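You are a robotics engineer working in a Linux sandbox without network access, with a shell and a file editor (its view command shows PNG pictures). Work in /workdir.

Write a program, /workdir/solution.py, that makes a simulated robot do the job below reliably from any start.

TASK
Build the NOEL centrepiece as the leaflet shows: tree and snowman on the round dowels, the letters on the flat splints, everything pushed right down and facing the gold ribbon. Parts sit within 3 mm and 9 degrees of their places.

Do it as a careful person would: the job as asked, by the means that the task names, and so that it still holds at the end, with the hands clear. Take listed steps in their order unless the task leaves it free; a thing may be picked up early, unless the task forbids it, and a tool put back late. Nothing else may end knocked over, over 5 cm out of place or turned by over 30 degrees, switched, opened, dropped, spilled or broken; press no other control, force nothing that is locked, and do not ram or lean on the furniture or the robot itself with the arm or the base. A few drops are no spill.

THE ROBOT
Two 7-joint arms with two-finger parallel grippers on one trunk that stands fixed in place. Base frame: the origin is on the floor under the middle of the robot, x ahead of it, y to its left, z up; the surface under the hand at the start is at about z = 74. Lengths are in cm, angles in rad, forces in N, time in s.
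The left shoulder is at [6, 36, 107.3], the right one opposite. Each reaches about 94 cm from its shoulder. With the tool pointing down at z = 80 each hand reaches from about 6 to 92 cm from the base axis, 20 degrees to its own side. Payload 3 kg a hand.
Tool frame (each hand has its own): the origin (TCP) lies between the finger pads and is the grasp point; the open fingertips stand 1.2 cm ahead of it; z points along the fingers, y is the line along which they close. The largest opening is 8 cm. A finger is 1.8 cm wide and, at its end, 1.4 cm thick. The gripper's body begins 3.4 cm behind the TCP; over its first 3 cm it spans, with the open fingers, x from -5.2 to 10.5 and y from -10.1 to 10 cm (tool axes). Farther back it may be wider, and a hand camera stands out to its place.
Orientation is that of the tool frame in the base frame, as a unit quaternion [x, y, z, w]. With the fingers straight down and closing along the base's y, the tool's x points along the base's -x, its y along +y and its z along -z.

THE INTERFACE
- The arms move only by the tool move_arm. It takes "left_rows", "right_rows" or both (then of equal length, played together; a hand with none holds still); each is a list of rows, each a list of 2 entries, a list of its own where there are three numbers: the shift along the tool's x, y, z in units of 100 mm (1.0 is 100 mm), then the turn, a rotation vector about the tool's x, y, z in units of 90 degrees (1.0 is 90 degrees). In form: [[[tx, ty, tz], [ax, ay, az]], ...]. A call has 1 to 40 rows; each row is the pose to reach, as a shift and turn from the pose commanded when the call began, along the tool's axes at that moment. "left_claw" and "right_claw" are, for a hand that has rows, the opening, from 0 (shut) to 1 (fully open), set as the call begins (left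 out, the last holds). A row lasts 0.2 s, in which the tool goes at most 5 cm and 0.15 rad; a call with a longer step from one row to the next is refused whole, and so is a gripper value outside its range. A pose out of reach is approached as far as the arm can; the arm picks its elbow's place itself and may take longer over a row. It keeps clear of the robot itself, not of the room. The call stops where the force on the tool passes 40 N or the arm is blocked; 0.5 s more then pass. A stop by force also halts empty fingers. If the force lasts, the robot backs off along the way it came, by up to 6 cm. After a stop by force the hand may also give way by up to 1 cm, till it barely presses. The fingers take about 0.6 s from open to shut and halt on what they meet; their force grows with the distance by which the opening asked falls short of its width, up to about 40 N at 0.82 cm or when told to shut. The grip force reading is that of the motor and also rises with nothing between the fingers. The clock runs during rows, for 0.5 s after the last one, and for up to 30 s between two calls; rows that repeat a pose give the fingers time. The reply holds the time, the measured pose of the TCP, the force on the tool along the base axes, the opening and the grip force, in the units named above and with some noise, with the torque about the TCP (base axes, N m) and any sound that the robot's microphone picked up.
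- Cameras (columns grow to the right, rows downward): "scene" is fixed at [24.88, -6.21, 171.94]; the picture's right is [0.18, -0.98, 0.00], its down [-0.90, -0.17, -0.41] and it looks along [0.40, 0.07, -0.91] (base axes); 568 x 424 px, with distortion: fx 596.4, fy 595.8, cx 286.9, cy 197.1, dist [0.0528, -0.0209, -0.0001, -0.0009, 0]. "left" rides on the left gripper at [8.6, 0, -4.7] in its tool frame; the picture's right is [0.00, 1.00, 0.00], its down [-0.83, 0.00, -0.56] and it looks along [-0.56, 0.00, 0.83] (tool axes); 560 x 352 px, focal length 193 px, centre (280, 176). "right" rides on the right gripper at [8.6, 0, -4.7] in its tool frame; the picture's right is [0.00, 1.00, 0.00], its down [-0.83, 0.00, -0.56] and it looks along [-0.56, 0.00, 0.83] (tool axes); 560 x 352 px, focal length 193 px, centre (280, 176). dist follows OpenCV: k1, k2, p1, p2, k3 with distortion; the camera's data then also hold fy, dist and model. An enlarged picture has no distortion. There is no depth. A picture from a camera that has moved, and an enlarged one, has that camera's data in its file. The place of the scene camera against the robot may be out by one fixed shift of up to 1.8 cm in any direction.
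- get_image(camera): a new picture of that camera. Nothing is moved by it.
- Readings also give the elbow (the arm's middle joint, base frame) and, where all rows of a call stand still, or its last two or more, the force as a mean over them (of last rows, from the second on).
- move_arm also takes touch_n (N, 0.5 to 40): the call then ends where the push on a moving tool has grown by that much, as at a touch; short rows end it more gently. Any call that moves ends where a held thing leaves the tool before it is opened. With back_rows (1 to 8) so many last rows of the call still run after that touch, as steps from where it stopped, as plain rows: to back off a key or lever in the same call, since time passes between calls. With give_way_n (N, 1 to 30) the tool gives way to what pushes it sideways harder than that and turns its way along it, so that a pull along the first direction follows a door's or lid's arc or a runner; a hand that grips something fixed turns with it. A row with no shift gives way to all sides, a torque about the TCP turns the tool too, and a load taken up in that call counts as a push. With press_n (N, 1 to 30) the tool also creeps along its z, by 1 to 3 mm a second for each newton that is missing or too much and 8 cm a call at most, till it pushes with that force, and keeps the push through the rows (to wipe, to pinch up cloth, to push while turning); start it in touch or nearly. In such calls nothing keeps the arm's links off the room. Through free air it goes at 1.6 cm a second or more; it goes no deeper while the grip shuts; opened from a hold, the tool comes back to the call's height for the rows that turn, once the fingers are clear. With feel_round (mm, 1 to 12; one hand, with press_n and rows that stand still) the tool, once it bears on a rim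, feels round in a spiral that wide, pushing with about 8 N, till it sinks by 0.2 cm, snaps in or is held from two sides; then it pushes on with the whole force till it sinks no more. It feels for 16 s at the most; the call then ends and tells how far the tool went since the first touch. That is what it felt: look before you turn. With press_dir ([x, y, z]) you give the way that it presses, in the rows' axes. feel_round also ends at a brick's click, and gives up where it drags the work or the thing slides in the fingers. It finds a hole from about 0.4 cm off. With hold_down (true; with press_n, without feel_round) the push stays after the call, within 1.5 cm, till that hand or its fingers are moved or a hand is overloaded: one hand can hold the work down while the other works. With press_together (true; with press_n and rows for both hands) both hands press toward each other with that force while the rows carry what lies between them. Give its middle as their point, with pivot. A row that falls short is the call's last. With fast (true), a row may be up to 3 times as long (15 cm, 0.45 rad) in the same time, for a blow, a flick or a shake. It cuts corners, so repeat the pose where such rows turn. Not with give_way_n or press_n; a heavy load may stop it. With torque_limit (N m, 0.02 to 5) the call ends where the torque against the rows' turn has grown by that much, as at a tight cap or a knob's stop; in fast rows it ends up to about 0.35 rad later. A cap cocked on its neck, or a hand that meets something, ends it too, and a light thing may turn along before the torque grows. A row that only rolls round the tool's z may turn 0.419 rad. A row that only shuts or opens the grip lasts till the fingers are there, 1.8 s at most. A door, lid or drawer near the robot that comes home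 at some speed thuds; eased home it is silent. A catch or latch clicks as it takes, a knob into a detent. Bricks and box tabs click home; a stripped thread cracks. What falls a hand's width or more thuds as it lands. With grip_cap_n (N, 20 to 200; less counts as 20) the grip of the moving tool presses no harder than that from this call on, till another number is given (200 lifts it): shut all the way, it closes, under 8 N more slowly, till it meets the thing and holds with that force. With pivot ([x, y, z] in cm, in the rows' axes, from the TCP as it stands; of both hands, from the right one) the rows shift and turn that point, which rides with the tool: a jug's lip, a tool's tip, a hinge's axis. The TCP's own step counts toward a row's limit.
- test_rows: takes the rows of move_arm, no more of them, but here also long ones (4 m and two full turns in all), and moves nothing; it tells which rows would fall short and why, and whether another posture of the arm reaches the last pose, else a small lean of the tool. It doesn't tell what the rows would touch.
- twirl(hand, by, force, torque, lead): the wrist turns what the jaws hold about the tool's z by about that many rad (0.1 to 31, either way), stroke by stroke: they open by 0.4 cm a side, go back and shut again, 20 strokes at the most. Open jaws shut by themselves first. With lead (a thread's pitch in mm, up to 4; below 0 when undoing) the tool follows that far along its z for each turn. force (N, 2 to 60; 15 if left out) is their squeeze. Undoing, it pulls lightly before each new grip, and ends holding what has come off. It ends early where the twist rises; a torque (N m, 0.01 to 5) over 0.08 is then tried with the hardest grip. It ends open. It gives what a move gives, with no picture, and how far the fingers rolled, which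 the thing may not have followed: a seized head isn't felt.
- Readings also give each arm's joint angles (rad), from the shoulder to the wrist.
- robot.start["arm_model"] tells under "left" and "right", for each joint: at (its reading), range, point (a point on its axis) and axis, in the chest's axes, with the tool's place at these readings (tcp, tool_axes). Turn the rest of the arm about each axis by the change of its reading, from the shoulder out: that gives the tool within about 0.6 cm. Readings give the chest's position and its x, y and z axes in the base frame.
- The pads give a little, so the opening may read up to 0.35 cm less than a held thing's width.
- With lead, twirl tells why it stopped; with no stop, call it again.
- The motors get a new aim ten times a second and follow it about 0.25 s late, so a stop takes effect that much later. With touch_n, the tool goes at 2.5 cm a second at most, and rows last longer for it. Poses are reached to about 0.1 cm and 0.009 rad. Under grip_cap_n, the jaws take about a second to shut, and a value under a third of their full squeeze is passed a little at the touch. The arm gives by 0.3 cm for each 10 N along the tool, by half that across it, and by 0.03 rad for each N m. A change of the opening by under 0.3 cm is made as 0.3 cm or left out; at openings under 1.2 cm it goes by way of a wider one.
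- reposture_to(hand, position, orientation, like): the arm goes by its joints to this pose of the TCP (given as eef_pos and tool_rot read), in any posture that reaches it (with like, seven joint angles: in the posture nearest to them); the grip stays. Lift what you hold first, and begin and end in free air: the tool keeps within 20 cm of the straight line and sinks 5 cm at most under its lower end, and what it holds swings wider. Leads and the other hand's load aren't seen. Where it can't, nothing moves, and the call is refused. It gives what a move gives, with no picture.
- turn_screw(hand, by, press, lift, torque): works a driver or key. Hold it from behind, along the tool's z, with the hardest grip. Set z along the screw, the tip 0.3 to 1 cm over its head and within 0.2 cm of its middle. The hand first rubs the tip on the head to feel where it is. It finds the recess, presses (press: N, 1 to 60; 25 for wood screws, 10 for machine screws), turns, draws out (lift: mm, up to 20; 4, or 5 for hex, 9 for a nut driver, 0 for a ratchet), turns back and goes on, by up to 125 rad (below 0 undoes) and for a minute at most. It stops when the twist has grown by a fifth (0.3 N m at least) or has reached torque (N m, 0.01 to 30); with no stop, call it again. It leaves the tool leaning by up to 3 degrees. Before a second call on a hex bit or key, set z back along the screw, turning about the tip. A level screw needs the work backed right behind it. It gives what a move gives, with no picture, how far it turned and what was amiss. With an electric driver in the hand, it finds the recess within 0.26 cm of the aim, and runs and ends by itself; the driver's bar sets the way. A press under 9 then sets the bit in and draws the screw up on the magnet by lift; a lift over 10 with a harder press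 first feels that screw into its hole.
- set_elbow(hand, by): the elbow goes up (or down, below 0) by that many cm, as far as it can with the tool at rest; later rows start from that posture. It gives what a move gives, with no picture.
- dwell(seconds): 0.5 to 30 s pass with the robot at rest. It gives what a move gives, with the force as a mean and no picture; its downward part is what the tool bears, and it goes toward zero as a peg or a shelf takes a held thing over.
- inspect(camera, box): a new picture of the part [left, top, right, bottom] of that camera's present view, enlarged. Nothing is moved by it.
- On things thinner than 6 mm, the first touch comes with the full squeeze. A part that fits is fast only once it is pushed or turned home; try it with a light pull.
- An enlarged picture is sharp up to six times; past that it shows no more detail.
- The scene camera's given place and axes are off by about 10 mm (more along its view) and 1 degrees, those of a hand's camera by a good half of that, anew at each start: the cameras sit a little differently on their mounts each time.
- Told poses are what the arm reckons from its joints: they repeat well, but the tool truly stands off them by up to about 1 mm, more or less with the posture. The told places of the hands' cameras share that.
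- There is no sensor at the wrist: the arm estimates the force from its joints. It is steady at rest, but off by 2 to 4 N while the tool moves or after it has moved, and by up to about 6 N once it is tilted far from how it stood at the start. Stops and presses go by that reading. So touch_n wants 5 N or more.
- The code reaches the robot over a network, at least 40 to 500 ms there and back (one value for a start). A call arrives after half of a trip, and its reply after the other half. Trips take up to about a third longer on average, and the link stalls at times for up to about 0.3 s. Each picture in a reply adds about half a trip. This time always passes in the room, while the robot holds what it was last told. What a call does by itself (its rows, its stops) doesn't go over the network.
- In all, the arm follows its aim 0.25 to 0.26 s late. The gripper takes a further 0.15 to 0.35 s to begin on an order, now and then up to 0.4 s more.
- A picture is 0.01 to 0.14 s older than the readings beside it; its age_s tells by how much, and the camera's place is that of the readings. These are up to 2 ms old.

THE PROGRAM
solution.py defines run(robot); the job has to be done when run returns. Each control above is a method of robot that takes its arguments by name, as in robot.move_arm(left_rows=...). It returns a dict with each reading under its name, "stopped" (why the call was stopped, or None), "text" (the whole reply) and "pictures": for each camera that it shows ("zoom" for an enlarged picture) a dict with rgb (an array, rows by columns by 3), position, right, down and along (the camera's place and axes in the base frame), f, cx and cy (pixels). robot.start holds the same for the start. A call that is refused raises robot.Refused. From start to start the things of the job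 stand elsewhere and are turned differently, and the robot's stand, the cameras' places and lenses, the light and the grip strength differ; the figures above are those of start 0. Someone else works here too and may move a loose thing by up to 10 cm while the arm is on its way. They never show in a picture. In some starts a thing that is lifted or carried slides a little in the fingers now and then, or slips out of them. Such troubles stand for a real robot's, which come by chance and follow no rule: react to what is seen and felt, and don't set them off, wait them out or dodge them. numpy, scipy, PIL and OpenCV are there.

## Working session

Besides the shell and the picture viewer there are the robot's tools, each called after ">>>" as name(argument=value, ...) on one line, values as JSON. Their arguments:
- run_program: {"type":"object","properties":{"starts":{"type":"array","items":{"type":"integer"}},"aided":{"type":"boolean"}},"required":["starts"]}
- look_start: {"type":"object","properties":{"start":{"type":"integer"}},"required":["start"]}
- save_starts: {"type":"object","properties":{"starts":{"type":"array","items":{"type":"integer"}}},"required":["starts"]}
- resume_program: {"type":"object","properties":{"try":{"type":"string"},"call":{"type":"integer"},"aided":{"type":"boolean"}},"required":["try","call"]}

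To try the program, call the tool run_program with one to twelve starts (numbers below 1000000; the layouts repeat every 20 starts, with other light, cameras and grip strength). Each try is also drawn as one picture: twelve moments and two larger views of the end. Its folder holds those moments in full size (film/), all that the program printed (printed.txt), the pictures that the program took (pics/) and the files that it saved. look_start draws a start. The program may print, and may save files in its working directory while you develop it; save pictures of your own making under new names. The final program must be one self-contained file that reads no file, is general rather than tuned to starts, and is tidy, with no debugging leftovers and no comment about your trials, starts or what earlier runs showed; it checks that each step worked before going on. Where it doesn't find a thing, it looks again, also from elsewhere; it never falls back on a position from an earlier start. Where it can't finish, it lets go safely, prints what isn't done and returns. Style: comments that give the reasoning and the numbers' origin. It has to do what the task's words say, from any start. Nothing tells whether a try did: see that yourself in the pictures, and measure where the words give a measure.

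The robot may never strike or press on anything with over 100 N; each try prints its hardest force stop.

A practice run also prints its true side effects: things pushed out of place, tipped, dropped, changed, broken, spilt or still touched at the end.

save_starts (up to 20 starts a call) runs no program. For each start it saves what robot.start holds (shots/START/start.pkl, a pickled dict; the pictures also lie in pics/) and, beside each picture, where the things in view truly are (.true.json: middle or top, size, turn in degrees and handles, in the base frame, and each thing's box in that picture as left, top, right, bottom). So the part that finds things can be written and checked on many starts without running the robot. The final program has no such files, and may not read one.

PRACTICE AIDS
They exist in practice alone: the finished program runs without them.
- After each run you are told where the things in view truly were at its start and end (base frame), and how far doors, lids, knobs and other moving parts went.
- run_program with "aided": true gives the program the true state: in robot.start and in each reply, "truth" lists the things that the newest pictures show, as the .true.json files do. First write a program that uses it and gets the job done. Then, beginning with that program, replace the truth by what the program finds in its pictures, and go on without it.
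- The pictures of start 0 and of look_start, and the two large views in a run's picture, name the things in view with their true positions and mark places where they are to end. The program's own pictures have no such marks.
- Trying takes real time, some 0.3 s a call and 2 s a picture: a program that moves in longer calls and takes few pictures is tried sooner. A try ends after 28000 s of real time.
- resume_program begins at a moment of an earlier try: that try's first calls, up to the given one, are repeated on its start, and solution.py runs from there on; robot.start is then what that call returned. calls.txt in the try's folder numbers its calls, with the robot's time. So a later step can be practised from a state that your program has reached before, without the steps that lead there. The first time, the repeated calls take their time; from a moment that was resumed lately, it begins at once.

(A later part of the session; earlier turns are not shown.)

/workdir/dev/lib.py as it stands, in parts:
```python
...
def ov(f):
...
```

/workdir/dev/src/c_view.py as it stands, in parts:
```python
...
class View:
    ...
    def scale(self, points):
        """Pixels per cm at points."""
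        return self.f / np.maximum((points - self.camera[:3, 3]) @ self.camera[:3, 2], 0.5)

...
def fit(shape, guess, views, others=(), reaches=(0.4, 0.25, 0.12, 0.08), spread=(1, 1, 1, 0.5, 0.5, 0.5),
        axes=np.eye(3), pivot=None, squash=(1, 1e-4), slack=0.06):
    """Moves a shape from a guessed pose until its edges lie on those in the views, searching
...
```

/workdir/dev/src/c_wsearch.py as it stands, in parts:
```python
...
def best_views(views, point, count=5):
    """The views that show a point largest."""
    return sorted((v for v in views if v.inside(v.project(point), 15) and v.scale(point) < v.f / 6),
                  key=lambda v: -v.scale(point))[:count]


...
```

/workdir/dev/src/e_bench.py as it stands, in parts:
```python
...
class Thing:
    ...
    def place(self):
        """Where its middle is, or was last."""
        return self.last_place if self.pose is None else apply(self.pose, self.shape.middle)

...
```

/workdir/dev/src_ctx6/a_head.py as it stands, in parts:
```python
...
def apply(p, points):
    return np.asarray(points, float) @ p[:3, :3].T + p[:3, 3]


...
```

```bash
cd /workdir/dev; cat src/g_job.py
```

```text
# ---------------------------------------------------------------- the job

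BERTH = 1.5  # what the hand and its load keep from all things on their way
HOVER = 6.0  # from here the camera shows a part with its neighbours
TOUCH_FORCE = 8.0  # twice the error of the force reading
# Hand poses for calibration, over the plinth: x, y to the arm's side, z, yaw to that side, pitch.
# Turns about all axes tell the camera's place on the hand from the plinth's place.
CALIBRATION = ((-8, 9, 17, 0, 0), (0, 5, 17, 1.2, 0), (3, 0, 16, 0, 0.3), (-1, -9, 16, -0.2, 0),
               (-7, 0, 16, 0, -0.35), (0, -5, 17, -1.3, 0), (2, 0, 17, -2.9, 0))
# Where to aim again after a miss: a slot takes its splint from 1.1 mm across and 2 mm along.
NUDGES = ((0, 0, 0), (0, 0, 0), (0.13, 0, 0), (-0.13, 0, 0), (0, 0.22, 0), (0, -0.22, 0))


def viewpoint(target, yaw, back, height):
    """The tool pose that has the camera so far back from and over a target."""
    tool = tool_pose((0, 0, 0), yaw)
    return shifted(tool, target + turn(EZ * yaw) @ (-back, 0, height) - apply(tool, MOUNT[:3, 3]))


def around(points, margin):
    """The points, each moved out by a margin along every axis."""
    return (np.reshape(points, (-1, 1, 3)) + margin * np.vstack([np.eye(3), -np.eye(3)])).reshape(-1, 3)


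class Job:
    def __init__(self, robot):
        self.arms = []
        self.arms += [Arm(robot, name, self.arms) for name in ("left", "right")]
        self.bench = None

    # ------------------------------------------------------------ getting about

    def route(self, arm, start, goal, load, relief):
        """Up, across as low as is clear, and down."""
        points = hand_points(arm.width, load.grip.width if load else FULL_OPENING)
        if load:
            points = np.vstack([points, apply(load.pose, load.part.shape.skin)])
        path = [start, *arm.between(start, [goal], 1.0, 0.08)]
        height = BERTH + max(p[2, 3] + relief.rise(apply(p, points), BERTH) for p in path)
        return [at_height(p, max(p[2, 3], height)) for p in (start, goal)]

    def over(self, arm, goal):
        """The way from here to a goal, or to as near over it as is clear."""
        return self.route(arm, arm.aim, goal, arm.load, self.bench.relief())

    def park(self, arm):
        """Puts a hand high and out to its side, where the other arm never needs the room."""
        home = tool_pose((36, 44 * arm.side, 112))
        if gap(arm.aim, home)[0] > 2:
            way = self.over(arm, home) if self.bench else (at_height(arm.aim, 108), home)
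            arm.attempt(*way if arm.reaches(*way) else [at_height(arm.aim, 112)])
        if (arm.twisted() or gap(arm.aim, home)[0] > 2) and arm.measured[2, 3] > 105:
            arm.untwist(home)

    def call(self, arm):
        """Makes room for an arm."""
        for other in self.arms:
            if other is not arm or arm.twisted():
                self.park(other)

    # ------------------------------------------------------------ looking

    def find_plinth(self):
        for x, y in ((36, 24), (46, 20), (30, 30)):
            for arm in self.arms:
                arm.move(at_height(arm.aim, 112), tool_pose((x, y * arm.side, 112)))
            plinth = guess_plinth([arm.picture() for arm in self.arms])
            if plinth is not None:
                yield plinth

    def calibrate(self, arm, plinth):
        """Finds the camera's mount and white from the plinth's holes. Returns the plinth's pose, or None."""
        self.call(arm)
        views, pixels = [], []
        for x, y, z, yaw, pitch in CALIBRATION:
            goal = tool_pose(plinth[:3, 3] + (x, y * arm.side, z), yaw * arm.side, EY * pitch)
            if arm.reaches(goal):
                arm.move(goal)
                views.append(arm.picture(around(apply(plinth, PLINTH.corners * (1, 1, 0)), 0.5)))
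        # The plinth's outline looks the same from both ends; its holes don't.
        flips = [(p, [match_holes(view, p) for view in views]) for p in (plinth, plinth @ pose(axes=turn(EZ * np.pi)))]
        plinth, matches = max(flips, key=lambda flip: sum(score for _, score in flip[1]))
        pixels = [holes for holes, _ in matches]
        if np.isfinite(pixels).sum() < 2 * 20:
            return None
        mount, plinth, miss = calibrate(views, pixels, plinth)
        if miss > 0.08:
            return None
        arm.mount, arm.gains = mount, white_gains(views, plinth)
        return plinth

    def look_round(self, arm, target, back=14, height=30, turned=0.0):
        """Wide views of a place from four sides."""
        self.call(arm)
        views = []
        for yaw in (-3.0, -1.55, 0, 1.4):
            goal = viewpoint(target, (yaw + turned) * arm.side, back, height)
            way = self.over(arm, goal) if self.bench else [at_height(arm.aim, goal[2, 3]), goal]
            if arm.reaches(*way):
                arm.move(*way)
                views.append(arm.panorama())
        return views

    def prepare(self):
        """Calibrates both cameras on the plinth, and finds everything else with them."""
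        for guess in self.find_plinth():
            views, plinths = [], []
            for arm in self.arms:
                plinths.append(self.calibrate(arm, guess))
                if plinths[-1] is None:
                    break
                views += self.look_round(arm, apply(plinths[-1], (4, 0, BOARD_TOP)) + EY * 23 * arm.side)
            else:
                self.bench = Bench(pose(np.mean(plinths, 0)[:3, 3], plinths[0][:3, :3]))
                self.bench.find(views)
                return
        raise Mishap("the plinth was not found")

    def find_missing(self):
        """Looks for what is missing: where it was last, then all over, from new sides each time."""
        bench = self.bench
        sides = [apply(bench.frame, (4, y, BOARD_TOP)) for y in (23, -23, 0)]
        for turned, back, height in ((0, 14, 30), (0.5, 11, 26), (-0.5, 16, 34)):
            missing = [thing for thing in bench.things if thing.pose is None]
            last = [np.r_[thing.last_place[:2], sides[0][2]] for thing in missing if thing.last_place is not None]
            for target in last[:1] + sides:
                if all(thing.pose is not None for thing in missing):
                    return
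                arm = min(self.arms, key=lambda arm: np.linalg.norm(arm.shoulder - target))
                bench.find(self.look_round(arm, target, back, height, turned))

    def views_of(self, arm, points, tool):
        """Close views of points from both sides of a tool pose. The arm keeps its posture, so its
        small errors are the same in these views as in the work that follows."""
        views = []
        for side in (4, -4):
            way = self.over(arm, shifted(tool, side * unit(tool[:3, 1] * (1, 1, 0))))
            if arm.reaches(*way):
                arm.move(*way)
                views.append(arm.picture(points))
        return views

    def in_hand(self, arm, rises=(0,)):
        """The pose of the held part in the tool frame. It may have ridden up by one of the rises,
        or else have slid or turned between the pads."""
        part, grip, last = arm.load
        if not arm.holds():
            raise Mishap("it is not in the hand")
        view = arm.picture(around(apply(arm.measured @ last, part.shape.corners), 1.0))
        # The pads give: the opening reads 1.7 mm under what the pictures show. A rigid part gets the
        # same leeway in its width, or the blur of its edges would pass for a change of distance.
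        squash = min((arm.width + 0.17) / grip.width, 1) if part.foam else 1
        pads = pose(EZ * PAD_MIDDLE)
        turns = [EY * 0, EY * 0.2, EY * -0.2] + [EZ * 0.25, EZ * -0.25] * (part.shape.paint == "white")
        guesses = [shifted(view.tool @ last, EZ * rise) for rise in rises]
        for turned, x, z in itertools.product(turns, (0, 0.6, -0.6), (0, 0.6, -0.6, 1.2, -1.2)):
            guesses.append(view.tool @ pads @ pose((x, 0, z), turn(turned)) @ inverse(pads) @ last)
        held, best, full = last, 0, None
        for count, guess in enumerate(guesses, 1):
            placed, score, seen = self.bench.fit(
                part, guess, [view], spread=(0.15, 0.08, 0.12, 0.02, 0.06, 0.05), axes=view.tool[:3, :3],
                pivot=apply(inverse(last), EZ * PAD_MIDDLE), squash=(squash, 0.04), slack=1e-3)
            full = full or seen
            if full < 2.5 * part.shape.radius:  # its neighbours hide it
                break
            # A pose that hides the part behind the fingers has few edges to get wrong.
            merit = score * min(1.2 * seen / full, 1) - 0.06 * (count > len(rises))
            if merit > best + 0.01:
                held, best = inverse(view.tool) @ placed, merit
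            if count >= len(rises) and best > (0.88 if part.shape.paint in ("red", "wood") else 0.72):
                break
        else:
            if best < 0.3:
                raise Mishap("it can't be made out in the hand")
        distance, angle = gap(held, last)
        if distance > 0.3 or angle > 0.1:
            arm.load = Load(part, grip, held)
        # The squash draws a slot that is off the middle of the grip towards it.
        return pose(held[:3, 3] * (1, squash, 1), held[:3, :3])

    def sight(self, arm, part, hover):
        """Where a part's hole opens, or its peg ends, as this hand sees it."""
        bench, peg = self.bench, part.peg
        mouth = apply(bench.frame, part.seat + EZ * part.depth)
        views = self.views_of(arm, around(mouth, 2.5 if peg else 1.5), hover)
        if peg:
            placed, score, seen = bench.fit(peg, peg.pose, views, spread=(0.3, 0.3, 0.1, 0.03, 0.03, 0.05),
                                            pivot=EZ * peg.height, slack=0.02)
            if seen > 1 and score < 0.3:
                peg.lose()
                peg.done = False
                raise Mishap(f"{peg.name} is not in its place")
            peg.pose = placed
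            return apply(placed, EZ * peg.height)
        seen = [hole_near(view, mouth) for view in views]
        return np.mean([point for point in seen if point is not None] or [mouth], 0)

    def examine(self, arm, part):
        """Looks at a part on its seat from the front. It is done if it sits as it should."""
        bench, guess = self.bench, part.pose
        for looker, yaw in itertools.product(sorted(self.arms, key=lambda other: other is not arm), (0, 0.6, -0.6)):
            self.call(looker)
            views = self.views_of(looker, around(apply(guess, part.shape.corners), 1.0), viewpoint(part.place(), yaw, 11, 13))
            if len(views) == 2:
                break
        fits = [bench.fit(part, shifted(guess, EZ * z), views, spread=(0.25, 0.25, 0.3, 0.05, 0.05, 0.15), slack=0.02)
                for z in np.arange(0, part.slide + 1.1, 0.5)]
        placed, score, _ = max(fits, key=lambda entry: entry[1])
        if score < 0.35:
            part.lose()
            raise Mishap("it is not on its seat")
        part.pose = bench.refined(part, placed, views)
        faults = bench.faults(part, part.pose)
        part.done = not faults
        if faults:
            raise Mishap("it is " + " and ".join(faults))

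    # ------------------------------------------------------------ handling

    def feasible(self, plans, limit=np.inf):
        """The best of the plans that its arm can follow all the way."""
        tried = []
        for plan in plans:
            arm, part = plan.arm, plan.part
            grasp, release = plan.start @ plan.grip.tool, shifted(plan.goal @ plan.grip.tool, EZ * plan.rise)
            if plan.cost > limit or len(tried) == 15:
                break
            if any(other is arm and gap(grasp, a)[1] + gap(release, b)[1] < 0.2 for other, a, b in tried):
                continue
            tried.append((arm, grasp, release))
            self.call(arm)
            load, hover = Load(part, plan.grip, inverse(plan.grip.tool)), shifted(release, EZ * (part.depth + 4 - plan.rise))
            if arm.reaches(*self.over(arm, shifted(grasp, EZ * HOVER)), grasp,
                           *self.route(arm, grasp, hover, load, self.bench.relief(part)), release):
                return plan
        return None

    def detour(self, planner, limit):
        """A plan that stands a part elsewhere, from where it can be seated."""
        for spot in planner.free_spots():
            legs = [(planner.plans(planner.part.pose, [goal]), planner.to_seat(goal)) for goal in planner.stood_on(spot)]
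            for first, second in sorted(filter(all, legs), key=lambda leg: leg[0][0].cost + 2 * leg[1][0].cost)[:3]:
                plan = first[0].cost < limit and self.feasible(second, limit) and self.feasible(first, limit)
                if plan:
                    return plan
        return None

    def clearing(self, part, limit):
        """A plan that takes the neighbour away that hinders the fingers most."""
        options = []
        for other in self.bench.loose_near(part, 12):
            cost = min((plan.cost for plan in Planner(self.bench, self.arms, part, other).to_seat(part.pose)), default=np.inf)
            if cost <= limit:
                options.append((cost, np.linalg.norm(other.place() - part.place()), other))
        for *_, other in sorted(options, key=lambda option: option[:2]):
            mover = Planner(self.bench, self.arms, other)
            goals = [goal for spot in mover.free_spots(8) if np.linalg.norm(spot - part.place()) > 10
                     for goal in mover.stood_on(spot)]
            plan = self.feasible(mover.plans(other.pose, goals), limit)
            if plan:
                return plan
        return None

    def next_step(self, part):
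        """The plan that seats a part. Where that is tight or out of reach, one that makes it much easier."""
        planner = Planner(self.bench, self.arms, part)
        plan = self.feasible(planner.to_seat(part.pose))
        if not self.bench.threaded(part) and (not plan or plan.cost > 3.2 and not part.moved):
            limit = plan.cost - 1.2 if plan else np.inf
            plan = part.stances and self.detour(planner, limit) or self.clearing(part, limit) or plan
        if not plan:
            raise Mishap("there is no room for a grip")
        return plan

    def approach(self, plan):
        """Brings the open fingers round a part."""
        arm, part, grip, bench = plan.arm, plan.part, plan.grip, self.bench
        self.call(arm)
        arm.move(*self.over(arm, shifted(part.pose @ grip.tool, EZ * HOVER)), opening=plan.opening)
        # Someone may have moved things meanwhile: look before going down, and again before closing.
        wide, views = arm.picture(), [arm.picture(around(apply(part.pose, part.shape.corners), 1.5))]
        if not all([*(bench.refit(other, [wide], False) for other in bench.loose_near(part, 14)), bench.refit(part, views)]):
            raise Mishap("something has been moved")
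        if not any(free is grip for _, free, _ in Planner(bench, self.arms, part).grasps(part.pose)):
            raise Mishap("the grip has no room")
        grasp = part.pose @ grip.tool
        arm.move(at_height(grasp, arm.aim[2, 3]), shifted(grasp, EZ * 4))
        if arm.attempt(grasp, step=0.5, touch_n=TOUCH_FORCE) and arm.measured[2, 3] > grasp[2, 3] + 0.2:
            raise Mishap("the fingers met something")

    def take(self, plan):
        """Closes on a part, anew until the grip is steady and central: a ball may dodge the pads."""
        arm, part, grip = plan.arm, plan.part, plan.grip
        shut = grip.shut
        for tries_left in reversed(range(5 if shut else 1)):
            if not self.bench.refit(part, [arm.picture(around(apply(part.pose, part.shape.corners), 0.8))]):
                raise Mishap("it has moved")
            shift = (part.pose @ grip.tool - arm.measured)[:3, 3] * (1, 1, 0)
            if np.linalg.norm(shift) > 0.08:
                arm.move(shifted(arm.aim, shift), step=0.3)
            stood, steady = part.pose, arm.close(shut)
            # The jaws centre the part and square it to the pads.
            slid = (inverse(arm.measured) @ stood @ grip.tool)[:3, 3] * (1, 0, 1)
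            arm.load = Load(part, grip, pose(slid) @ inverse(grip.tool))
            part.lose()
            held = self.in_hand(arm) if arm.holds() or not tries_left else arm.load.pose
            if not tries_left or steady and arm.holds() and abs((held @ grip.tool)[0, 3]) < 0.5:
                return
            # Fingers that the foam holds off by over 1 mm hunt: ask for less squash.
            if arm.width > shut + 0.05:
                shut = min(shut + 0.15 * (grip.width - grip.shut), grip.width - 0.22)
            arm.claw(plan.opening)
            part.pose, arm.load = shifted(stood, (arm.measured @ held - stood)[:3, 3] * (1, 1, 0)), None

    def pick(self, plan):
        arm = plan.arm
        self.approach(plan)
        plan.part.origin = plan.part.pose
        self.take(plan)
        arm.move(shifted(arm.aim, EZ * 3), step=0.5, touch_n=2 * TOUCH_FORCE)
        arm.move(*self.over(arm, arm.aim))
        self.in_hand(arm)

    def let_go(self, arm, placed):
        part, grip, _ = arm.load
        arm.claw(grip.width + 2 * LET_GO)
        part.pose, arm.load = placed, None
        arm.move(shifted(arm.aim, EZ * 3), step=0.8)

    def sink(self, arm, goal, tool, way):
        """Pushes the held part down its last way to a pose. Returns whether it went on rather than
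        stood on a rim: then it rides up in the fingers before the arm feels it, so the picture decides."""
        arm.attempt(goal @ tool, step=0.12, touch_n=1.25 * TOUCH_FORCE)
        x, y, z = (arm.measured @ self.in_hand(arm, (0, way / 2, way)) - goal)[:3, 3]
        return z < way - 0.17 and (np.hypot(x, y) < 0.3 or not arm.load.part.peg)

    def insert(self, plan):
        arm, part, seat = plan.arm, plan.part, plan.goal
        planner = Planner(self.bench, self.arms, part)
        for nudge in NUDGES:
            hover = shifted(seat @ inverse(arm.load.pose), EZ * (part.depth + 4))
            entry = pose(self.sight(arm, part, hover) + self.bench.frame[:3, :3] @ nudge, seat[:3, :3])
            arm.move(*self.over(arm, hover))
            for height in (1.2, 0.35):
                tool = inverse(self.in_hand(arm))
                arm.move(shifted(entry, EZ * height) @ tool, step=1.5, touch_n=TOUCH_FORCE)
            # A loose dowel is drawn upright by what goes onto it; a splint stays as it was seen.
            end = seat if part.peg and part.peg.shape is DOWEL else at_height(entry, seat[2, 3])
            rise = planner.release(end @ tool, plan.grip, part.slide)[1]
            if rise > part.slide + 0.3:
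                raise Mishap("it has slid too far in the fingers")
            if self.sink(arm, shifted(entry, -EZ * 0.55), tool, 0.55):
                # Squashed foam has a narrow hole and jams on the peg. Pushed on, a tier or the hat
                # spreads the jaws; a ball or a letter would ride up in them, so the jaws give way first.
                if part.shape.paint in ("white", "red") and arm.width < 0.86 * plan.grip.width - 0.17:
                    arm.claw(plan.grip.width - 0.3)
                # Where the hand has room, go 1 mm past the seat: the arm's give makes that 3 N.
                last = shifted(end, EZ * (min(rise, part.slide) or -0.1))
                arm.attempt(last @ tool, step=0.25, touch_n=1.5 * TOUCH_FORCE)
                # What is not well on a short peg, or well in its hole, would topple.
                if part.depth > HOLE_DEPTH or self.sink(arm, last, tool, min(part.depth - 0.25, 0.8)):
                    self.let_go(arm, end)
                    return self.examine(arm, part)
            arm.move(at_height(arm.aim, hover[2, 3]), step=1.0)
        raise Mishap("it won't go on")

    def adjust(self, plan):
        """Turns a part that is on its peg and pushes it down, in a grip too loose to narrow its hole."""
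        arm, part, grip = plan.arm, plan.part, plan.grip
        self.approach(plan)
        arm.close(grip.width - 0.35 if part.foam else 0)
        arm.load = Load(part, grip, inverse(arm.measured) @ part.pose)
        goal = shifted(plan.goal, EZ * (plan.rise or -0.1) + (part.pose - plan.goal)[:3, 3] * (1, 1, 0))
        arm.attempt(goal @ inverse(arm.load.pose), step=0.25, touch_n=1.5 * TOUCH_FORCE)
        self.let_go(arm, plan.goal)
        self.examine(arm, part)

    def set_down(self, plan):
        arm = plan.arm
        arm.move(*self.over(arm, plan.goal @ inverse(arm.load.pose)))
        tool = plan.goal @ inverse(self.in_hand(arm))
        arm.move(at_height(tool, arm.aim[2, 3]), shifted(tool, EZ * 0.8), step=1.5, touch_n=TOUCH_FORCE)
        arm.attempt(tool, step=0.15, touch_n=TOUCH_FORCE)
        self.let_go(arm, plan.goal)
        plan.part.moved = True

    def put_away(self, arm):
        """Puts the held part back where it came from, or stands it on a free spot."""
        part, grip, _ = arm.load
        tool, planner = inverse(self.in_hand(arm)), Planner(self.bench, [arm], part)
        goals = [part.origin] + [goal for spot in planner.free_spots() for goal in planner.stood_on(spot) if part.stances]
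        costs = [cost + strain for cost, _, (strain,) in (planner.release(goal @ tool, grip, 0) for goal in goals)]
        for cost, goal in sorted(zip(costs, goals), key=lambda entry: entry[0]):
            if cost < np.inf and arm.reaches(*self.over(arm, goal @ tool), goal @ tool):
                return self.set_down(Plan(0, arm, part, grip, 0, None, goal, 0))

    def recover(self):
        """After a mishap: lifts the hands clear and frees them."""
        for arm in self.arms:
            try:
                if arm.load:
                    arm.load.part.last_place = arm.measured[:3, 3]
                    if not arm.holds():
                        arm.claw(arm.load.grip.width + 2 * LET_GO)
                        arm.load = None
                arm.move(*self.over(arm, arm.aim))
                if arm.load:
                    self.put_away(arm)
            except Mishap:
                pass
            if arm.load:
                arm.claw(FULL_OPENING)
                arm.load = None

    def build(self, part):
        """Works on one part until it is done. Returns whether it is."""
        for _ in range(6):
            try:
                self.find_missing()
                if part.pose is None or part.peg and not part.peg.done:
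                    break
                plan = self.next_step(part)
                if self.bench.threaded(part):
                    self.adjust(plan)
                    return True
                self.pick(plan)
                if plan.part is part and gap(plan.goal, self.bench.seat(part))[0] < 0.01:
                    self.insert(plan)
                    return True
                self.set_down(plan)
            except Mishap as mishap:
                print(f"{part.name}: {mishap}")
                self.recover()
        return False

    def work(self):
        self.prepare()
        for part in self.bench.parts:
            if not part.done and not self.build(part):
                break
        for arm in self.arms:
            self.park(arm)
        undone = [part.name for part in self.bench.parts if not part.done]
        print("Not done: " + ", ".join(undone) if undone else "The centrepiece is built.")


def run(robot):
    Job(robot).work()
```

```bash
cd /workdir/dev; cat hook_log.py build.sh lg.sh sub.py; cat evalfind.py; cat evalmem.py; cat lib.py
```

```text
# ---- dev hook: logging
import pickle, time, os, traceback
np.set_printoptions(precision=2,suppress=True,linewidth=200)
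LOG=open('log.txt','w'); ST=dict(t=0,calls=0,n=0,truth=[]); FITS=[]; RT={}
def log(*a): print('%4d %5.0f'%(ST['calls'],ST['t']),*a,file=LOG,flush=True)
class Spy:
    def __init__(s,r): s.r=r; s.start=r.start; s.Refused=r.Refused
    def __getattr__(s,k):
        f=getattr(s.r,k)
        def g(**kw):
            ST['calls']+=1
            t0=time.time(); r=f(**kw); e=RT.setdefault(k,[0,0]); e[0]+=1; e[1]+=time.time()-t0
            ST['t']=r.get('time_s',ST['t'])
            if r.get('truth'): ST['truth']=r['truth']
            if k=='move_arm':
                n='left' if 'left_rows' in kw else 'right'
                tail=[l for l in r['text'].split('\n') if 'heard' in l or 'sound' in l]
                if r['stopped'] or tail: log('   STOP',(r['stopped'] or '').split(';')[0][11:],tail,r[n+'_eef_pos'],r[n+'_contact_force'])
            if k=='test_rows' and 'short' in r['text']: log('   test',r['text'][:5],r['text'].split('(',1)[-1][:110])
            return r
        return g
def draw(shape,placed,view,others=(),warp=np.eye(4)):
    img=np.ascontiguousarray(np.uint8(np.clip(view.rgb,0,255)))
    index,crease,points,pixels,normals=outline(shape,warp@placed,view,[*others,*in_the_way(view,shape)])
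    if len(index)<2: return img
    off,sure=find_edges(view,pixels,normals,shape.paints[index],crease,0.08*np.median(view.scale(points)))
    for p,s in zip(pixels,sure):
        cv2.circle(img,tuple(int(round(x)) for x in p*16),24,(0,255,255) if s>0.5 else (255,0,255),-1,cv2.LINE_AA,4)
    return img
_bfit=Bench.fit
def bfit(self,thing,guess,views,**o):
    r=_bfit(self,thing,guess,views,**o); del FITS[:-150]; FITS.append((thing,guess,views,o,r,self.solids(thing,self.leaflet)[1:])); return r
Bench.fit=bfit
def dump(tag,thing):
    F=[f for f in FITS if f[0] is thing]
    if not F: return ''
    thing,guess,views,o,(X,sc,seen),others=max(F,key=lambda f:f[4][1]); ST['n']+=1
    name='%03d_%s_%s'%(ST['n'],tag,thing.name[4:].replace("'s ",'_').replace(' ','_'))
    os.makedirs('ov',exist_ok=True)
    if views: cv2.imwrite('ov/'+name+'.jpg',np.hstack([draw(thing.shape,X,v,others,squashed(v,o.get('squash',(1,))[0])) for v in views[:2]])[...,::-1])
    pickle.dump(dict(guess=guess,X=X,o=o,thing=thing.name,others=[(t.name,t.pose) for t in JOB[0].bench.things if t.pose is not None and t is not thing],frame=JOB[0].bench.frame,
        views=[dict(tool=v.tool,camera=v.camera,f=v.f,middle=v.middle,jpg=cv2.imencode('.png',np.uint8(np.clip(v.rgb,0,255)))[1],opening=v.opening,gains=v.gains,load=v.load and (v.load.part.name,v.load.pose)) for v in views]),open('ov/'+name+'.pkl','wb'))
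    d=apply(X,thing.shape.middle)-apply(guess,thing.shape.middle)
    return '[%d] sc %.2f seen %.0f d %s r %s n%d'%(ST['n'],sc,seen,d,np.degrees(rotvec_of(X@inverse(guess))).round(1),len(F))
def wrapm(cls,name,after=None,before=None):
    f=getattr(cls,name)
    def g(self,*a,**k):
        if before: before(self,*a,**k)
        try: r=f(self,*a,**k)
        except Mishap as e:
            if after: after(self,'MISHAP',*a,**k)
            log('  MISHAP',name,e); raise
        if after: after(self,r,*a,**k)
        return r
    setattr(cls,name,g)
def pl(s,r,poses,**o):
    if r and 'short' in r: log('   play',r,'miss %.2f %.3f'%gap(poses[-1],s.measured),'trim',s.trim[:3,3])
wrapm(Arm,'play',pl)
def clear(*a,**k): FITS.clear()
def say(p):
    g=p.grip.tool; y,l=yaw_and_lean(p.goal@g); y0,l0=yaw_and_lean(p.start@g)
    return f"{p.part.name} {p.arm.name} cost {p.cost:.2f} w {p.grip.width:.1f} open {p.opening:.1f} at {(g[:3,3]+.3*g[:3,2]).round(1)} from {p.part.place().round(1)} yaw {np.degrees(y0):.0f} to {p.goal[:3,3].round(1)} yaw {np.degrees(y):.0f} lean {np.degrees(l[:2]).round()} rise {p.rise:.2f}"
def ih(s,r,arm,*a):
    if not isinstance(r,str): LAST['held']=r
    rel='' if isinstance(r,str) else 'rel %s %s'%(((r@arm.load.grip.tool)@pose(EZ*.3))[:3,3]-EZ*.3,np.degrees(rotvec_of(r@arm.load.grip.tool)).round(1))
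    log('   hand w',arm.width,'N',arm.squeeze,rel,dump('hand',arm.load.part).split(' d ')[0],'n',len(FITS),'z %.2f'%arm.measured[2,3],'F',arm.force)
wrapm(Job,'in_hand',ih,clear)
wrapm(Job,'sight',lambda s,r,arm,part,h: log('   sight',r if isinstance(r,str) else r-apply(s.bench.frame,part.seat+EZ*part.depth),dump('peg',part.peg) if part.peg else ''),clear)
wrapm(Job,'examine',lambda s,r,arm,part: log('  examine',part.name,'' if part.pose is None else (apply(inverse(s.bench.frame),part.place())-part.seat-part.shape.middle,'yaw %.1f tilt %.1f'%(np.degrees(yaw_of(part.pose)),np.degrees(tilt_of(part.pose)))),dump('exam',part).split(' d ')[0]),clear)
wrapm(Job,'pick',None,lambda s,p: log('PICK',say(p),'q',p.arm.joints))
LAST={}
wrapm(Job,'sink',lambda s,r,arm,e,t,w: log('   sink',w,r,'' if isinstance(r,str) else 'foot %s'%((arm.measured@LAST['held']-e)[:3,3])))
wrapm(Job,'adjust',None,lambda s,p: log('ADJUST',say(p)))
wrapm(Job,'let_go',None,lambda s,arm,pl: log('   let go w',arm.width,arm.squeeze,'F',arm.force,'foot',(arm.measured@LAST.get('held',np.eye(4))-pl)[:3,3]))
wrapm(Arm,'close',lambda s,r,o: log('   close %.2f'%o,r,s.width,s.squeeze))
wrapm(Arm,'untwist',lambda s,r,g: log('   untwist',s.name,s.joints))
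wrapm(Job,'next_step',lambda s,r,p: time.process_time()-LAST['c']>8 and log('   planned in %.0f'%(time.process_time()-LAST['c'])),lambda s,p: LAST.update(c=time.process_time()))
wrapm(Job,'pick'); wrapm(Job,'insert'); wrapm(Job,'set_down')
wrapm(Job,'calibrate',lambda s,r,arm,p: log('calib',arm.name,r if r is None or isinstance(r,str) else r[:3,3]))
wrapm(Job,'put_away',None,lambda s,a: log('PUT AWAY'))
def rf(s,r,thing,views,close=True):
    if close or not r: log('   refit',thing.name,r,dump('refit',thing))
wrapm(Bench,'refit',rf,clear)
def fnd(s,r,views):
    log('find: missing',[t.name for t in s.things if t.pose is None],'found',[(t.name,t.place().round(1).tolist(),round(np.degrees(tilt_of(t.pose)))) for t in ST['miss'] if t.pose is not None] if len(ST['miss'])<6 else '','cpu %.0f'%(time.process_time()-ST['c']))
    if len(ST['miss'])<6 or any(t.pose is None for t in s.things):
        ST['n']+=1; os.makedirs('ov',exist_ok=True)
        pickle.dump(dict(missing=[t.name for t in ST['miss']],poses=[t.pose for t in s.things],done=[p.done for p in s.parts],frame=s.frame,views=[dict(tool=v.tool,camera=v.camera,f=v.f,middle=v.middle,jpg=cv2.imencode('.jpg',np.uint8(np.clip(v.rgb,0,255)),[1,97])[1],opening=v.opening,gains=v.gains,load=None) for v in views]),open('ov/%03d_find.pkl'%ST['n'],'wb'))
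    FITS.clear()
def fnd0(s,views): ST['miss']=[t for t in s.things if t.pose is None]; ST['c']=time.process_time()
wrapm(Bench,'find',fnd,fnd0)
def checkpoint(s,part):
    pickle.dump(dict(frame=s.bench.frame,poses=[t.pose for t in s.bench.things],done=[p.done for p in s.bench.parts],arms=[(a.mount,a.gains,a.trim,a.aim) for a in s.arms],call=ST['calls']),open('state_%02d.pkl'%s.bench.parts.index(part),'wb'))
    log('== BUILD',s.bench.parts.index(part),part.name)
wrapm(Job,'build',None,checkpoint)
JOB=[]
def run(robot):
    job=Job(Spy(robot)); JOB.append(job); t0=time.time()
    if robot.start['time_s']>1:
        S=pickle.load(open(open('/workdir/dev/resume.txt').read().strip(),'rb'))
        ST['calls']=S['call']
        def prepare():
            job.bench=Bench(S['frame'])
            for t,p in zip(job.bench.things,S['poses']): t.pose=p
            for t,d in zip(job.bench.parts,S['done']): t.done=d
            for a,v in zip(job.arms,S['arms']): a.mount,a.gains,a.trim,a.aim=v; a.read(robot.start)
        job.prepare=prepare
    job.work()
    import resource; log('END cpu %.0f real %.0f MB %d'%(time.process_time(),time.time()-t0,resource.getrusage(0).ru_maxrss//1024),{k:(v[0],round(v[1])) for k,v in RT.items()})
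#!/bin/bash
# build.sh [hook.py ...]: concatenates the sources (and dev hooks) into solution.py
cd /workdir/dev
python3 - "$@" <<'PY'
import sys,glob
parts=[open(f).read().strip('\n') for f in sorted(glob.glob('src/*.py'))+sys.argv[1:]]
open('/workdir/solution.py','w').write('\n\n\n'.join(parts)+'\n')
PY
python3 -m py_compile /workdir/solution.py
#!/bin/bash
# compact log view: lg.sh RUN from to
grep -v "   test" /workdir/runs/$1/log.txt | awk -v a=${2:-0} -v b=${3:-99999} '$1>=a && $1<=b {$2=""; print}' | grep -v "refit.*True" | sed 's/ seen [0-9]* / /; s/ F \[.*//; s/ q \[.*//; s/ \+/ /g; s/\[ /[/g' | cut -c1-180
def sub(f,a,b,n=1):
    f='/workdir/dev/'+f
    s=open(f).read(); assert a in s,(f,a); assert n!=1 or s.count(a)==1,('many',f,a); open(f,'w').write(s.replace(a,b))
# re-runs find on saved find pkls
from lib import *
import time
for f in sys.argv[1:]:
    d=ov(f); b=d['bench']
    old={t.name:t.pose for t in b.things}
    for n in d['missing']:
        t=d['T'][n]; t.last_place=t.place() if t.pose is not None else np.mean([v.tool[:3,3] for v in d['views']],0); t.pose=None
    known=[t for t in b.things if t.pose is not None]
    t0=time.process_time(); b.find(d['views'])
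    print(f[-32:],'cpu %.0f'%(time.process_time()-t0),'lost',[t.name for t in known if t.pose is None or gap(t.pose,old[t.name])[0]>.2])
    for n in d['missing']:
        t=d['T'][n]
        if t.pose is None: print('   ',n,'NOT FOUND',old[n] is None)
        else: print('   ',n,t.place().round(1),'up',t.pose[:3,2].round(2),'score %.2f'%b.refined(t,t.pose,best_views(d['views'],t.place()))[1],'was',old[n] is not None and apply(old[n],t.shape.middle).round(1))
from lib import *
import resource,time
def survey_views(s):
    D=load(s,'018'); views=[]
    for h in ('left','right'):
        c=D['cal'][h]; g=white_gains([mkview(v,c['mount']) for v in c['views']],c['plinth'])
        for v in D['survey'][h]:
            r=v['rgb']; v=dict(v,rgb=stitch([r[:352,:560],r[:352,560:],r[352:,:560],r[352:,560:]])); views.append(mkview(v,c['mount'],g))
    return D,views
if __name__=='__main__':
  for s in map(int,sys.argv[1:]):
    D,views=survey_views(s); b=Bench(D['cal']['left']['plinth']); print('before',resource.getrusage(0).ru_maxrss//1024)
    t=time.process_time(); b.find(views); print('cpu %.0f'%(time.process_time()-t),'MB',resource.getrusage(0).ru_maxrss//1024,'missing',[t.name for t in b.things if t.pose is None])
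    T=np.array([t['centre'] for t in D['truth'] if 'centre' in t])
    print([round(float(np.linalg.norm(T-p.place(),axis=1).min()),2) for p in b.parts if p.pose is not None])
import sys,glob,pickle
G={}
for f in sorted(glob.glob('/workdir/dev/src/*.py')): exec(compile(open(f).read(),f,'exec'),globals())
np.set_printoptions(precision=3,suppress=True,linewidth=200)
class FakeArm:
    def __init__(s,mount,width=8,gains=None): s.mount=mount; s.width=width; s.load=None; s.gains=np.ones(3) if gains is None else gains
def mkview(d,mount,gains=None):
    cam=d['tool']@MOUNT
    return View(dict(position=cam[:3,3],right=cam[:3,0],down=cam[:3,1],along=cam[:3,2],f=d['f'],cx=d['middle'][0],cy=d['middle'][1],rgb=d['rgb']),FakeArm(mount,d['opening'],gains))
STARTS=(0,2,4,7,10,11,15,19)
def load(s,r='012'): return pickle.load(open(f'/workdir/runs/{r}_start{s}/survey.pkl','rb'))
KIT={p.name:p for p in kit()}
def view_of(d):
    rgb=cv2.imdecode(d['jpg'],1)
    v=View.__new__(View); v.tool,v.camera,v.f,v.middle,v.rgb,v.opening,v.gains=d['tool'],d['camera'],d['f'],d['middle'],rgb,d['opening'],d['gains']
    v.height,v.width=rgb.shape[:2]; v.maps={}
    v.load=d['load'] and Load(KIT[d['load'][0]],None,d['load'][1])
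    return v
def ov(f):
    d=pickle.load(open(f,'rb')); b=Bench(d['frame']); T={t.name:t for t in b.things}
    if 'others' in d:
        for n,p in d['others']: T[n].pose=p
        d['part']=T[d['thing']]
    else:
        for t,p in zip(b.things,d['poses']): t.pose=p
        for t,p in zip(b.parts,d['done']): t.done=p
    d['views']=[view_of(v) for v in d['views']]; d['bench']=b; d['T']=T
    return d
def draw(shape,placed,view,others=(),warp=np.eye(4),img=None):
    if img is None: img=np.ascontiguousarray(np.uint8(np.clip(view.rgb,0,255)))
    index,crease,points,pixels,normals=outline(shape,warp@placed,view,[*others,*in_the_way(view,shape)])
    if len(index)<2: return img
    off,sure=find_edges(view,pixels,normals,shape.paints[index],crease,0.08*np.median(view.scale(points)))
    for p,s in zip(pixels,sure):
        cv2.circle(img,tuple(int(round(x)) for x in p*16),24,(0,255,255) if s>0.5 else (255,0,255),-1,cv2.LINE_AA,4)
    return img
def sheet(ims,cols,out='/tmp/m.png',scale=1):
    H=max(i.shape[0] for i in ims); W=max(i.shape[1] for i in ims)
    ims=[np.pad(i,((0,H-i.shape[0]),(0,W-i.shape[1]),(0,0))) for i in ims]
    ims+=[ims[0]*0]*(-len(ims)%cols)
    m=np.vstack([np.hstack(ims[k:k+cols]) for k in range(0,len(ims),cols)])
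    cv2.imwrite(out,cv2.resize(m,None,fx=scale,fy=scale,interpolation=cv2.INTER_AREA)[...,::-1])
```

```bash
cd /workdir/dev; R=/workdir/runs; (timeout 560 python3 evalfind.py $R/037_start26/ov/144_find.pkl $R/037_start29/ov/031_find.pkl $R/037_start29/ov/039_find.pkl $R/037_start32/ov/163_find.pkl > /tmp/e1.txt 2>&1 &) ; timeout 560 python3 evalfind.py $R/037_start23/ov/052_find.pkl $R/037_start21/ov/055_find.pkl $R/037_start25/ov/047_find.pkl $R/030_start4/ov/052_find.pkl; sleep 20; cat /tmp/e1.txt
```

```text
runs/037_start23/ov/052_find.pkl cpu 2 lost ['the body', 'the hat', 'the N', 'the L', 'the O']
    the smallest tier [63.6 25.1 75.6] up [0. 0. 1.] score 0.85 was [63.4 25.2 75.5]
runs/037_start21/ov/055_find.pkl cpu 3 lost ['the head', 'the E']
    the smallest tier [30.9 21.6 75.8] up [0. 0. 1.] score 0.83 was [30.9 21.6 75.8]
runs/037_start25/ov/047_find.pkl cpu 8 lost ['the hat', 'the N']
    the small tier [37.2 36.7 75.7] up [0. 0. 1.] score 0.87 was [37.2 36.7 75.8]
/runs/030_start4/ov/052_find.pkl cpu 93 lost []
    the L [ 37.8 -18.8  77.4] up [-0.79 -0.   -0.61] score 0.91 was False
runs/037_start26/ov/144_find.pkl cpu 3 lost []
    the L's splint [42.9 14.1 74.8] up [ 0.87 -0.49 -0.  ] score 0.83 was False
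runs/037_start29/ov/031_find.pkl cpu 3 lost []
    the largest tier [44.2 -1.9 78.6] up [ 0.01  0.   -1.  ] score 0.89 was [44.2 -1.9 79.8]
runs/037_start29/ov/039_find.pkl cpu 32 lost ['the largest tier']
    the tree's dowel [55.7 -1.8 76.7] up [-0.94 -0.1   0.31] score 0.93 was False
runs/037_start32/ov/163_find.pkl cpu 3 lost []
    the N's splint [47.1 11.3 79.1] up [0. 0. 1.] score 0.76 was False
```

```bash
cd /workdir/dev; R=/workdir/runs; cat > evalrefit.py <<'E'
from lib import *
for f in sys.argv[1:]:
    d=ov(f); b=d['bench']; print(f[-32:], [v.tool[:3,3].round().tolist() for v in d['views']])
    for t in b.things[1:]:
        if t.pose is None or not t.stances or getattr(t,'done',False): continue
        vs=best_views(d['views'],t.place())
        placed, score, seen = b.fit(t, t.pose, vs, spread=(0.3, 0.3, 0.07, 0.03, 0.03, 0.1), slack=0.02)
        print('  %-20s'%t.name,t.place().round(1),'n',len(vs),'sc %.2f seen %.0f'%(score,seen),'d',(apply(placed,t.shape.middle)-t.place()).round(2),'px/cm',[round(float(v.scale(t.place()))) for v in vs])
E
python3 evalrefit.py $R/037_start23/ov/052_find.pkl $R/037_start21/ov/055_find.pkl $R/037_start25/ov/047_find.pkl $R/037_start29/ov/039_find.pkl
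```

```text
runs/037_start23/ov/052_find.pkl [[63.0, 27.0, 100.0], [57.0, 31.0, 100.0], [52.0, 26.0, 100.0], [57.0, 20.0, 100.0]]
  the dowels' rack     [74.1 32.  76. ] n 4 sc 0.87 seen 95 d [ 0.06  0.02 -0.16] px/cm [17, 13, 10, 9]
  the splints' rack    [54.3 32.9 75.5] n 4 sc 0.90 seen 125 d [-0.06  0.01 -0.14] px/cm [13, 12, 11, 11]
  the smallest tier    [63.4 25.2 75.5] n 4 sc 0.64 seen 54 d [ 0.01 -0.   -0.02] px/cm [13, 12, 12, 11]
  the star             [74.2 22.  77. ] n 4 sc 0.68 seen 92 d [ 0.05 -0.02 -0.11] px/cm [17, 12, 11, 9]
  the body             [75.4 -7.5 77.1] n 2 sc 0.69 seen 23 d [-0.36  0.07 -0.02] px/cm [9, 8]
  the head             [ 56.1 -22.4  76.5] n 2 sc 0.56 seen 30 d [-0.13 -0.01 -0.02] px/cm [10, 7]
  the hat              [ 70.6 -27.   75.7] n 2 sc 0.72 seen 49 d [-0.21 -0.27 -0.1 ] px/cm [10, 6]
  the N                [ 64.9 -24.3  77.8] n 1 sc 0.85 seen 20 d [-0.34  0.4  -0.06] px/cm [7]
  the L                [ 63.  -18.5  77.9] n 2 sc 0.82 seen 65 d [-0.16 -0.15 -0.18] px/cm [11, 7]
  the O                [ 56.4 -15.3  77.9] n 3 sc 0.85 seen 79 d [-0.18 -0.21 -0.17] px/cm [13, 11, 7]
  the E                [ 59.  -31.8  77.7] n 1 sc 0.82 seen 41 d [-0.2   0.15 -0.07] px/cm [6]
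runs/037_start21/ov/055_find.pkl [[43.0, 24.0, 100.0], [38.0, 29.0, 100.0], [32.0, 24.0, 100.0], [37.0, 18.0, 100.0]]
  the dowels' rack     [54.2 31.9 75.9] n 4 sc 0.89 seen 97 d [ 0.01  0.02 -0.03] px/cm [17, 13, 10, 9]
  the splints' rack    [34.3 32.9 75.5] n 4 sc 0.91 seen 125 d [-0.03  0.   -0.04] px/cm [14, 12, 11, 10]
  the smallest tier    [30.9 21.6 75.8] n 4 sc 0.83 seen 54 d [0.01 0.   0.  ] px/cm [13, 12, 11, 10]
  the star             [54.1 21.9 77. ] n 4 sc 0.69 seen 93 d [ 0.02  0.02 -0.06] px/cm [17, 12, 12, 9]
  the body             [53.7 -8.  77.2] n 3 sc 0.60 seen 51 d [-0.04  0.   -0.09] px/cm [15, 9, 8]
  the head             [ 42.6 -31.7  76.7] n 1 sc 0.39 seen 18 d [-0.01  0.29 -0.04] px/cm [6]
  the hat              [ 30.4 -23.9  75.9] n 2 sc 0.76 seen 37 d [-0.03 -0.02 -0.05] px/cm [9, 6]
  the N                [ 45.8 -26.3  77.9] n 2 sc 0.86 seen 72 d [-0.01  0.02 -0.11] px/cm [11, 6]
  the L                [ 46.1 -14.4  77.9] n 3 sc 0.84 seen 88 d [-0.03 -0.02 -0.06] px/cm [13, 11, 7]
  the O                [ 36.3 -15.3  78. ] n 3 sc 0.91 seen 86 d [-0.05 -0.02 -0.05] px/cm [13, 11, 7]
  the E                [ 33.7 -31.9  78. ] n 1 sc 0.85 seen 39 d [ 0.01  0.29 -0.09] px/cm [6]
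runs/037_start25/ov/047_find.pkl [[43.0, 36.0, 100.0], [38.0, 41.0, 100.0], [37.0, 30.0, 100.0]]
  the dowels' rack     [54.1 27.  75.9] n 3 sc 0.91 seen 78 d [ 0.03 -0.02  0.01] px/cm [16, 13, 11]
  the splints' rack    [34.2 27.9 75.4] n 3 sc 0.90 seen 92 d [-0.03  0.   -0.  ] px/cm [14, 11, 11]
  the small tier       [37.2 36.7 75.8] n 3 sc 0.87 seen 59 d [-0.    0.   -0.01] px/cm [12, 12, 12]
  the smallest tier    [37.4 20.4 75.8] n 3 sc 0.88 seen 42 d [ 0.01 -0.01  0.02] px/cm [16, 12, 10]
  the star             [54.1 17.  77. ] n 3 sc 0.70 seen 70 d [ 0.   -0.02  0.01] px/cm [17, 16, 9]
  the body             [ 54.  -11.1  77. ] n 1 sc 0.99 seen 6 d [-0.04  0.02 -0.  ] px/cm [7]
  the head             [ 53.8 -35.4  76.4] n 1 sc 0.62 seen 14 d [-0.03  0.09 -0.02] px/cm [5]
  the hat              [ 45.7 -35.4  75.7] n 1 sc 0.29 seen 6 d [-0.07  0.05 -0.01] px/cm [5]
  the N                [ 44.8 -29.4  77.8] n 1 sc 0.90 seen 15 d [-0.16  0.13 -0.03] px/cm [6]
  the L                [ 42.8 -21.5  77.8] n 1 sc 0.81 seen 21 d [ 0.    0.08 -0.01] px/cm [6]
  the O                [ 36.2 -20.4  77.8] n 1 sc 0.94 seen 19 d [-0.03  0.07 -0.01] px/cm [6]
  the E                [ 39.8 -36.   77.8] n 1 sc 0.93 seen 18 d [-0.02  0.08 -0.02] px/cm [6]
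runs/037_start29/ov/039_find.pkl [[54.0, -4.0, 100.0], [48.0, -8.0, 100.0], [43.0, -3.0, 100.0], [47.0, 2.0, 100.0]]
  the dowels' rack     [59.2 17.  75.9] n 3 sc 0.88 seen 82 d [-0.02  0.01  0.05] px/cm [14, 10, 9]
  the splints' rack    [39.3 17.9 75.6] n 3 sc 0.83 seen 101 d [-0.07 -0.05 -0.05] px/cm [14, 10, 9]
  the largest tier     [44.2 -1.8 79.8] n 4 sc 0.67 seen 117 d [-0.31 -0.23 -0.03] px/cm [15, 14, 13, 12]
  the large tier       [33.2 23.6 75.6] n 3 sc 0.82 seen 59 d [-0.09 -0.01  0.01] px/cm [16, 9, 8]
  the small tier       [33.3  2.4 75.6] n 4 sc 0.83 seen 75 d [-0.08 -0.05  0.07] px/cm [16, 14, 11, 9]
  the smallest tier    [42.7  8.8 75.9] n 4 sc 0.84 seen 55 d [ 0.   -0.03 -0.07] px/cm [16, 13, 11, 10]
  the star             [59.2  7.  77. ] n 4 sc 0.73 seen 92 d [-0.02 -0.02  0.07] px/cm [15, 15, 11, 10]
  the body             [ 60.1 -20.1  77. ] n 4 sc 0.91 seen 76 d [ 0.   -0.07  0.03] px/cm [18, 17, 10, 9]
  the head             [ 63.7 -40.7  76.5] n 2 sc 0.74 seen 38 d [-0.03 -0.08  0.01] px/cm [10, 7]
  the hat              [ 43.3 -38.2  75.8] n 3 sc 0.88 seen 85 d [ 0.01 -0.07  0.02] px/cm [13, 12, 8]
  the N                [ 51.1 -35.2  77.9] n 3 sc 0.90 seen 125 d [ 0.   -0.03 -0.01] px/cm [15, 12, 8]
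  the L                [ 49.8 -30.2  77.9] n 3 sc 0.86 seen 83 d [-0.01 -0.06 -0.  ] px/cm [14, 12, 8]
  the O                [ 37.4 -30.9  77.9] n 3 sc 0.90 seen 80 d [ 0.02 -0.05  0.03] px/cm [16, 11, 9]
  the E                [ 36.1 -41.3  77.8] n 2 sc 0.91 seen 42 d [ 0.09  0.06 -0.01] px/cm [11, 8]
```

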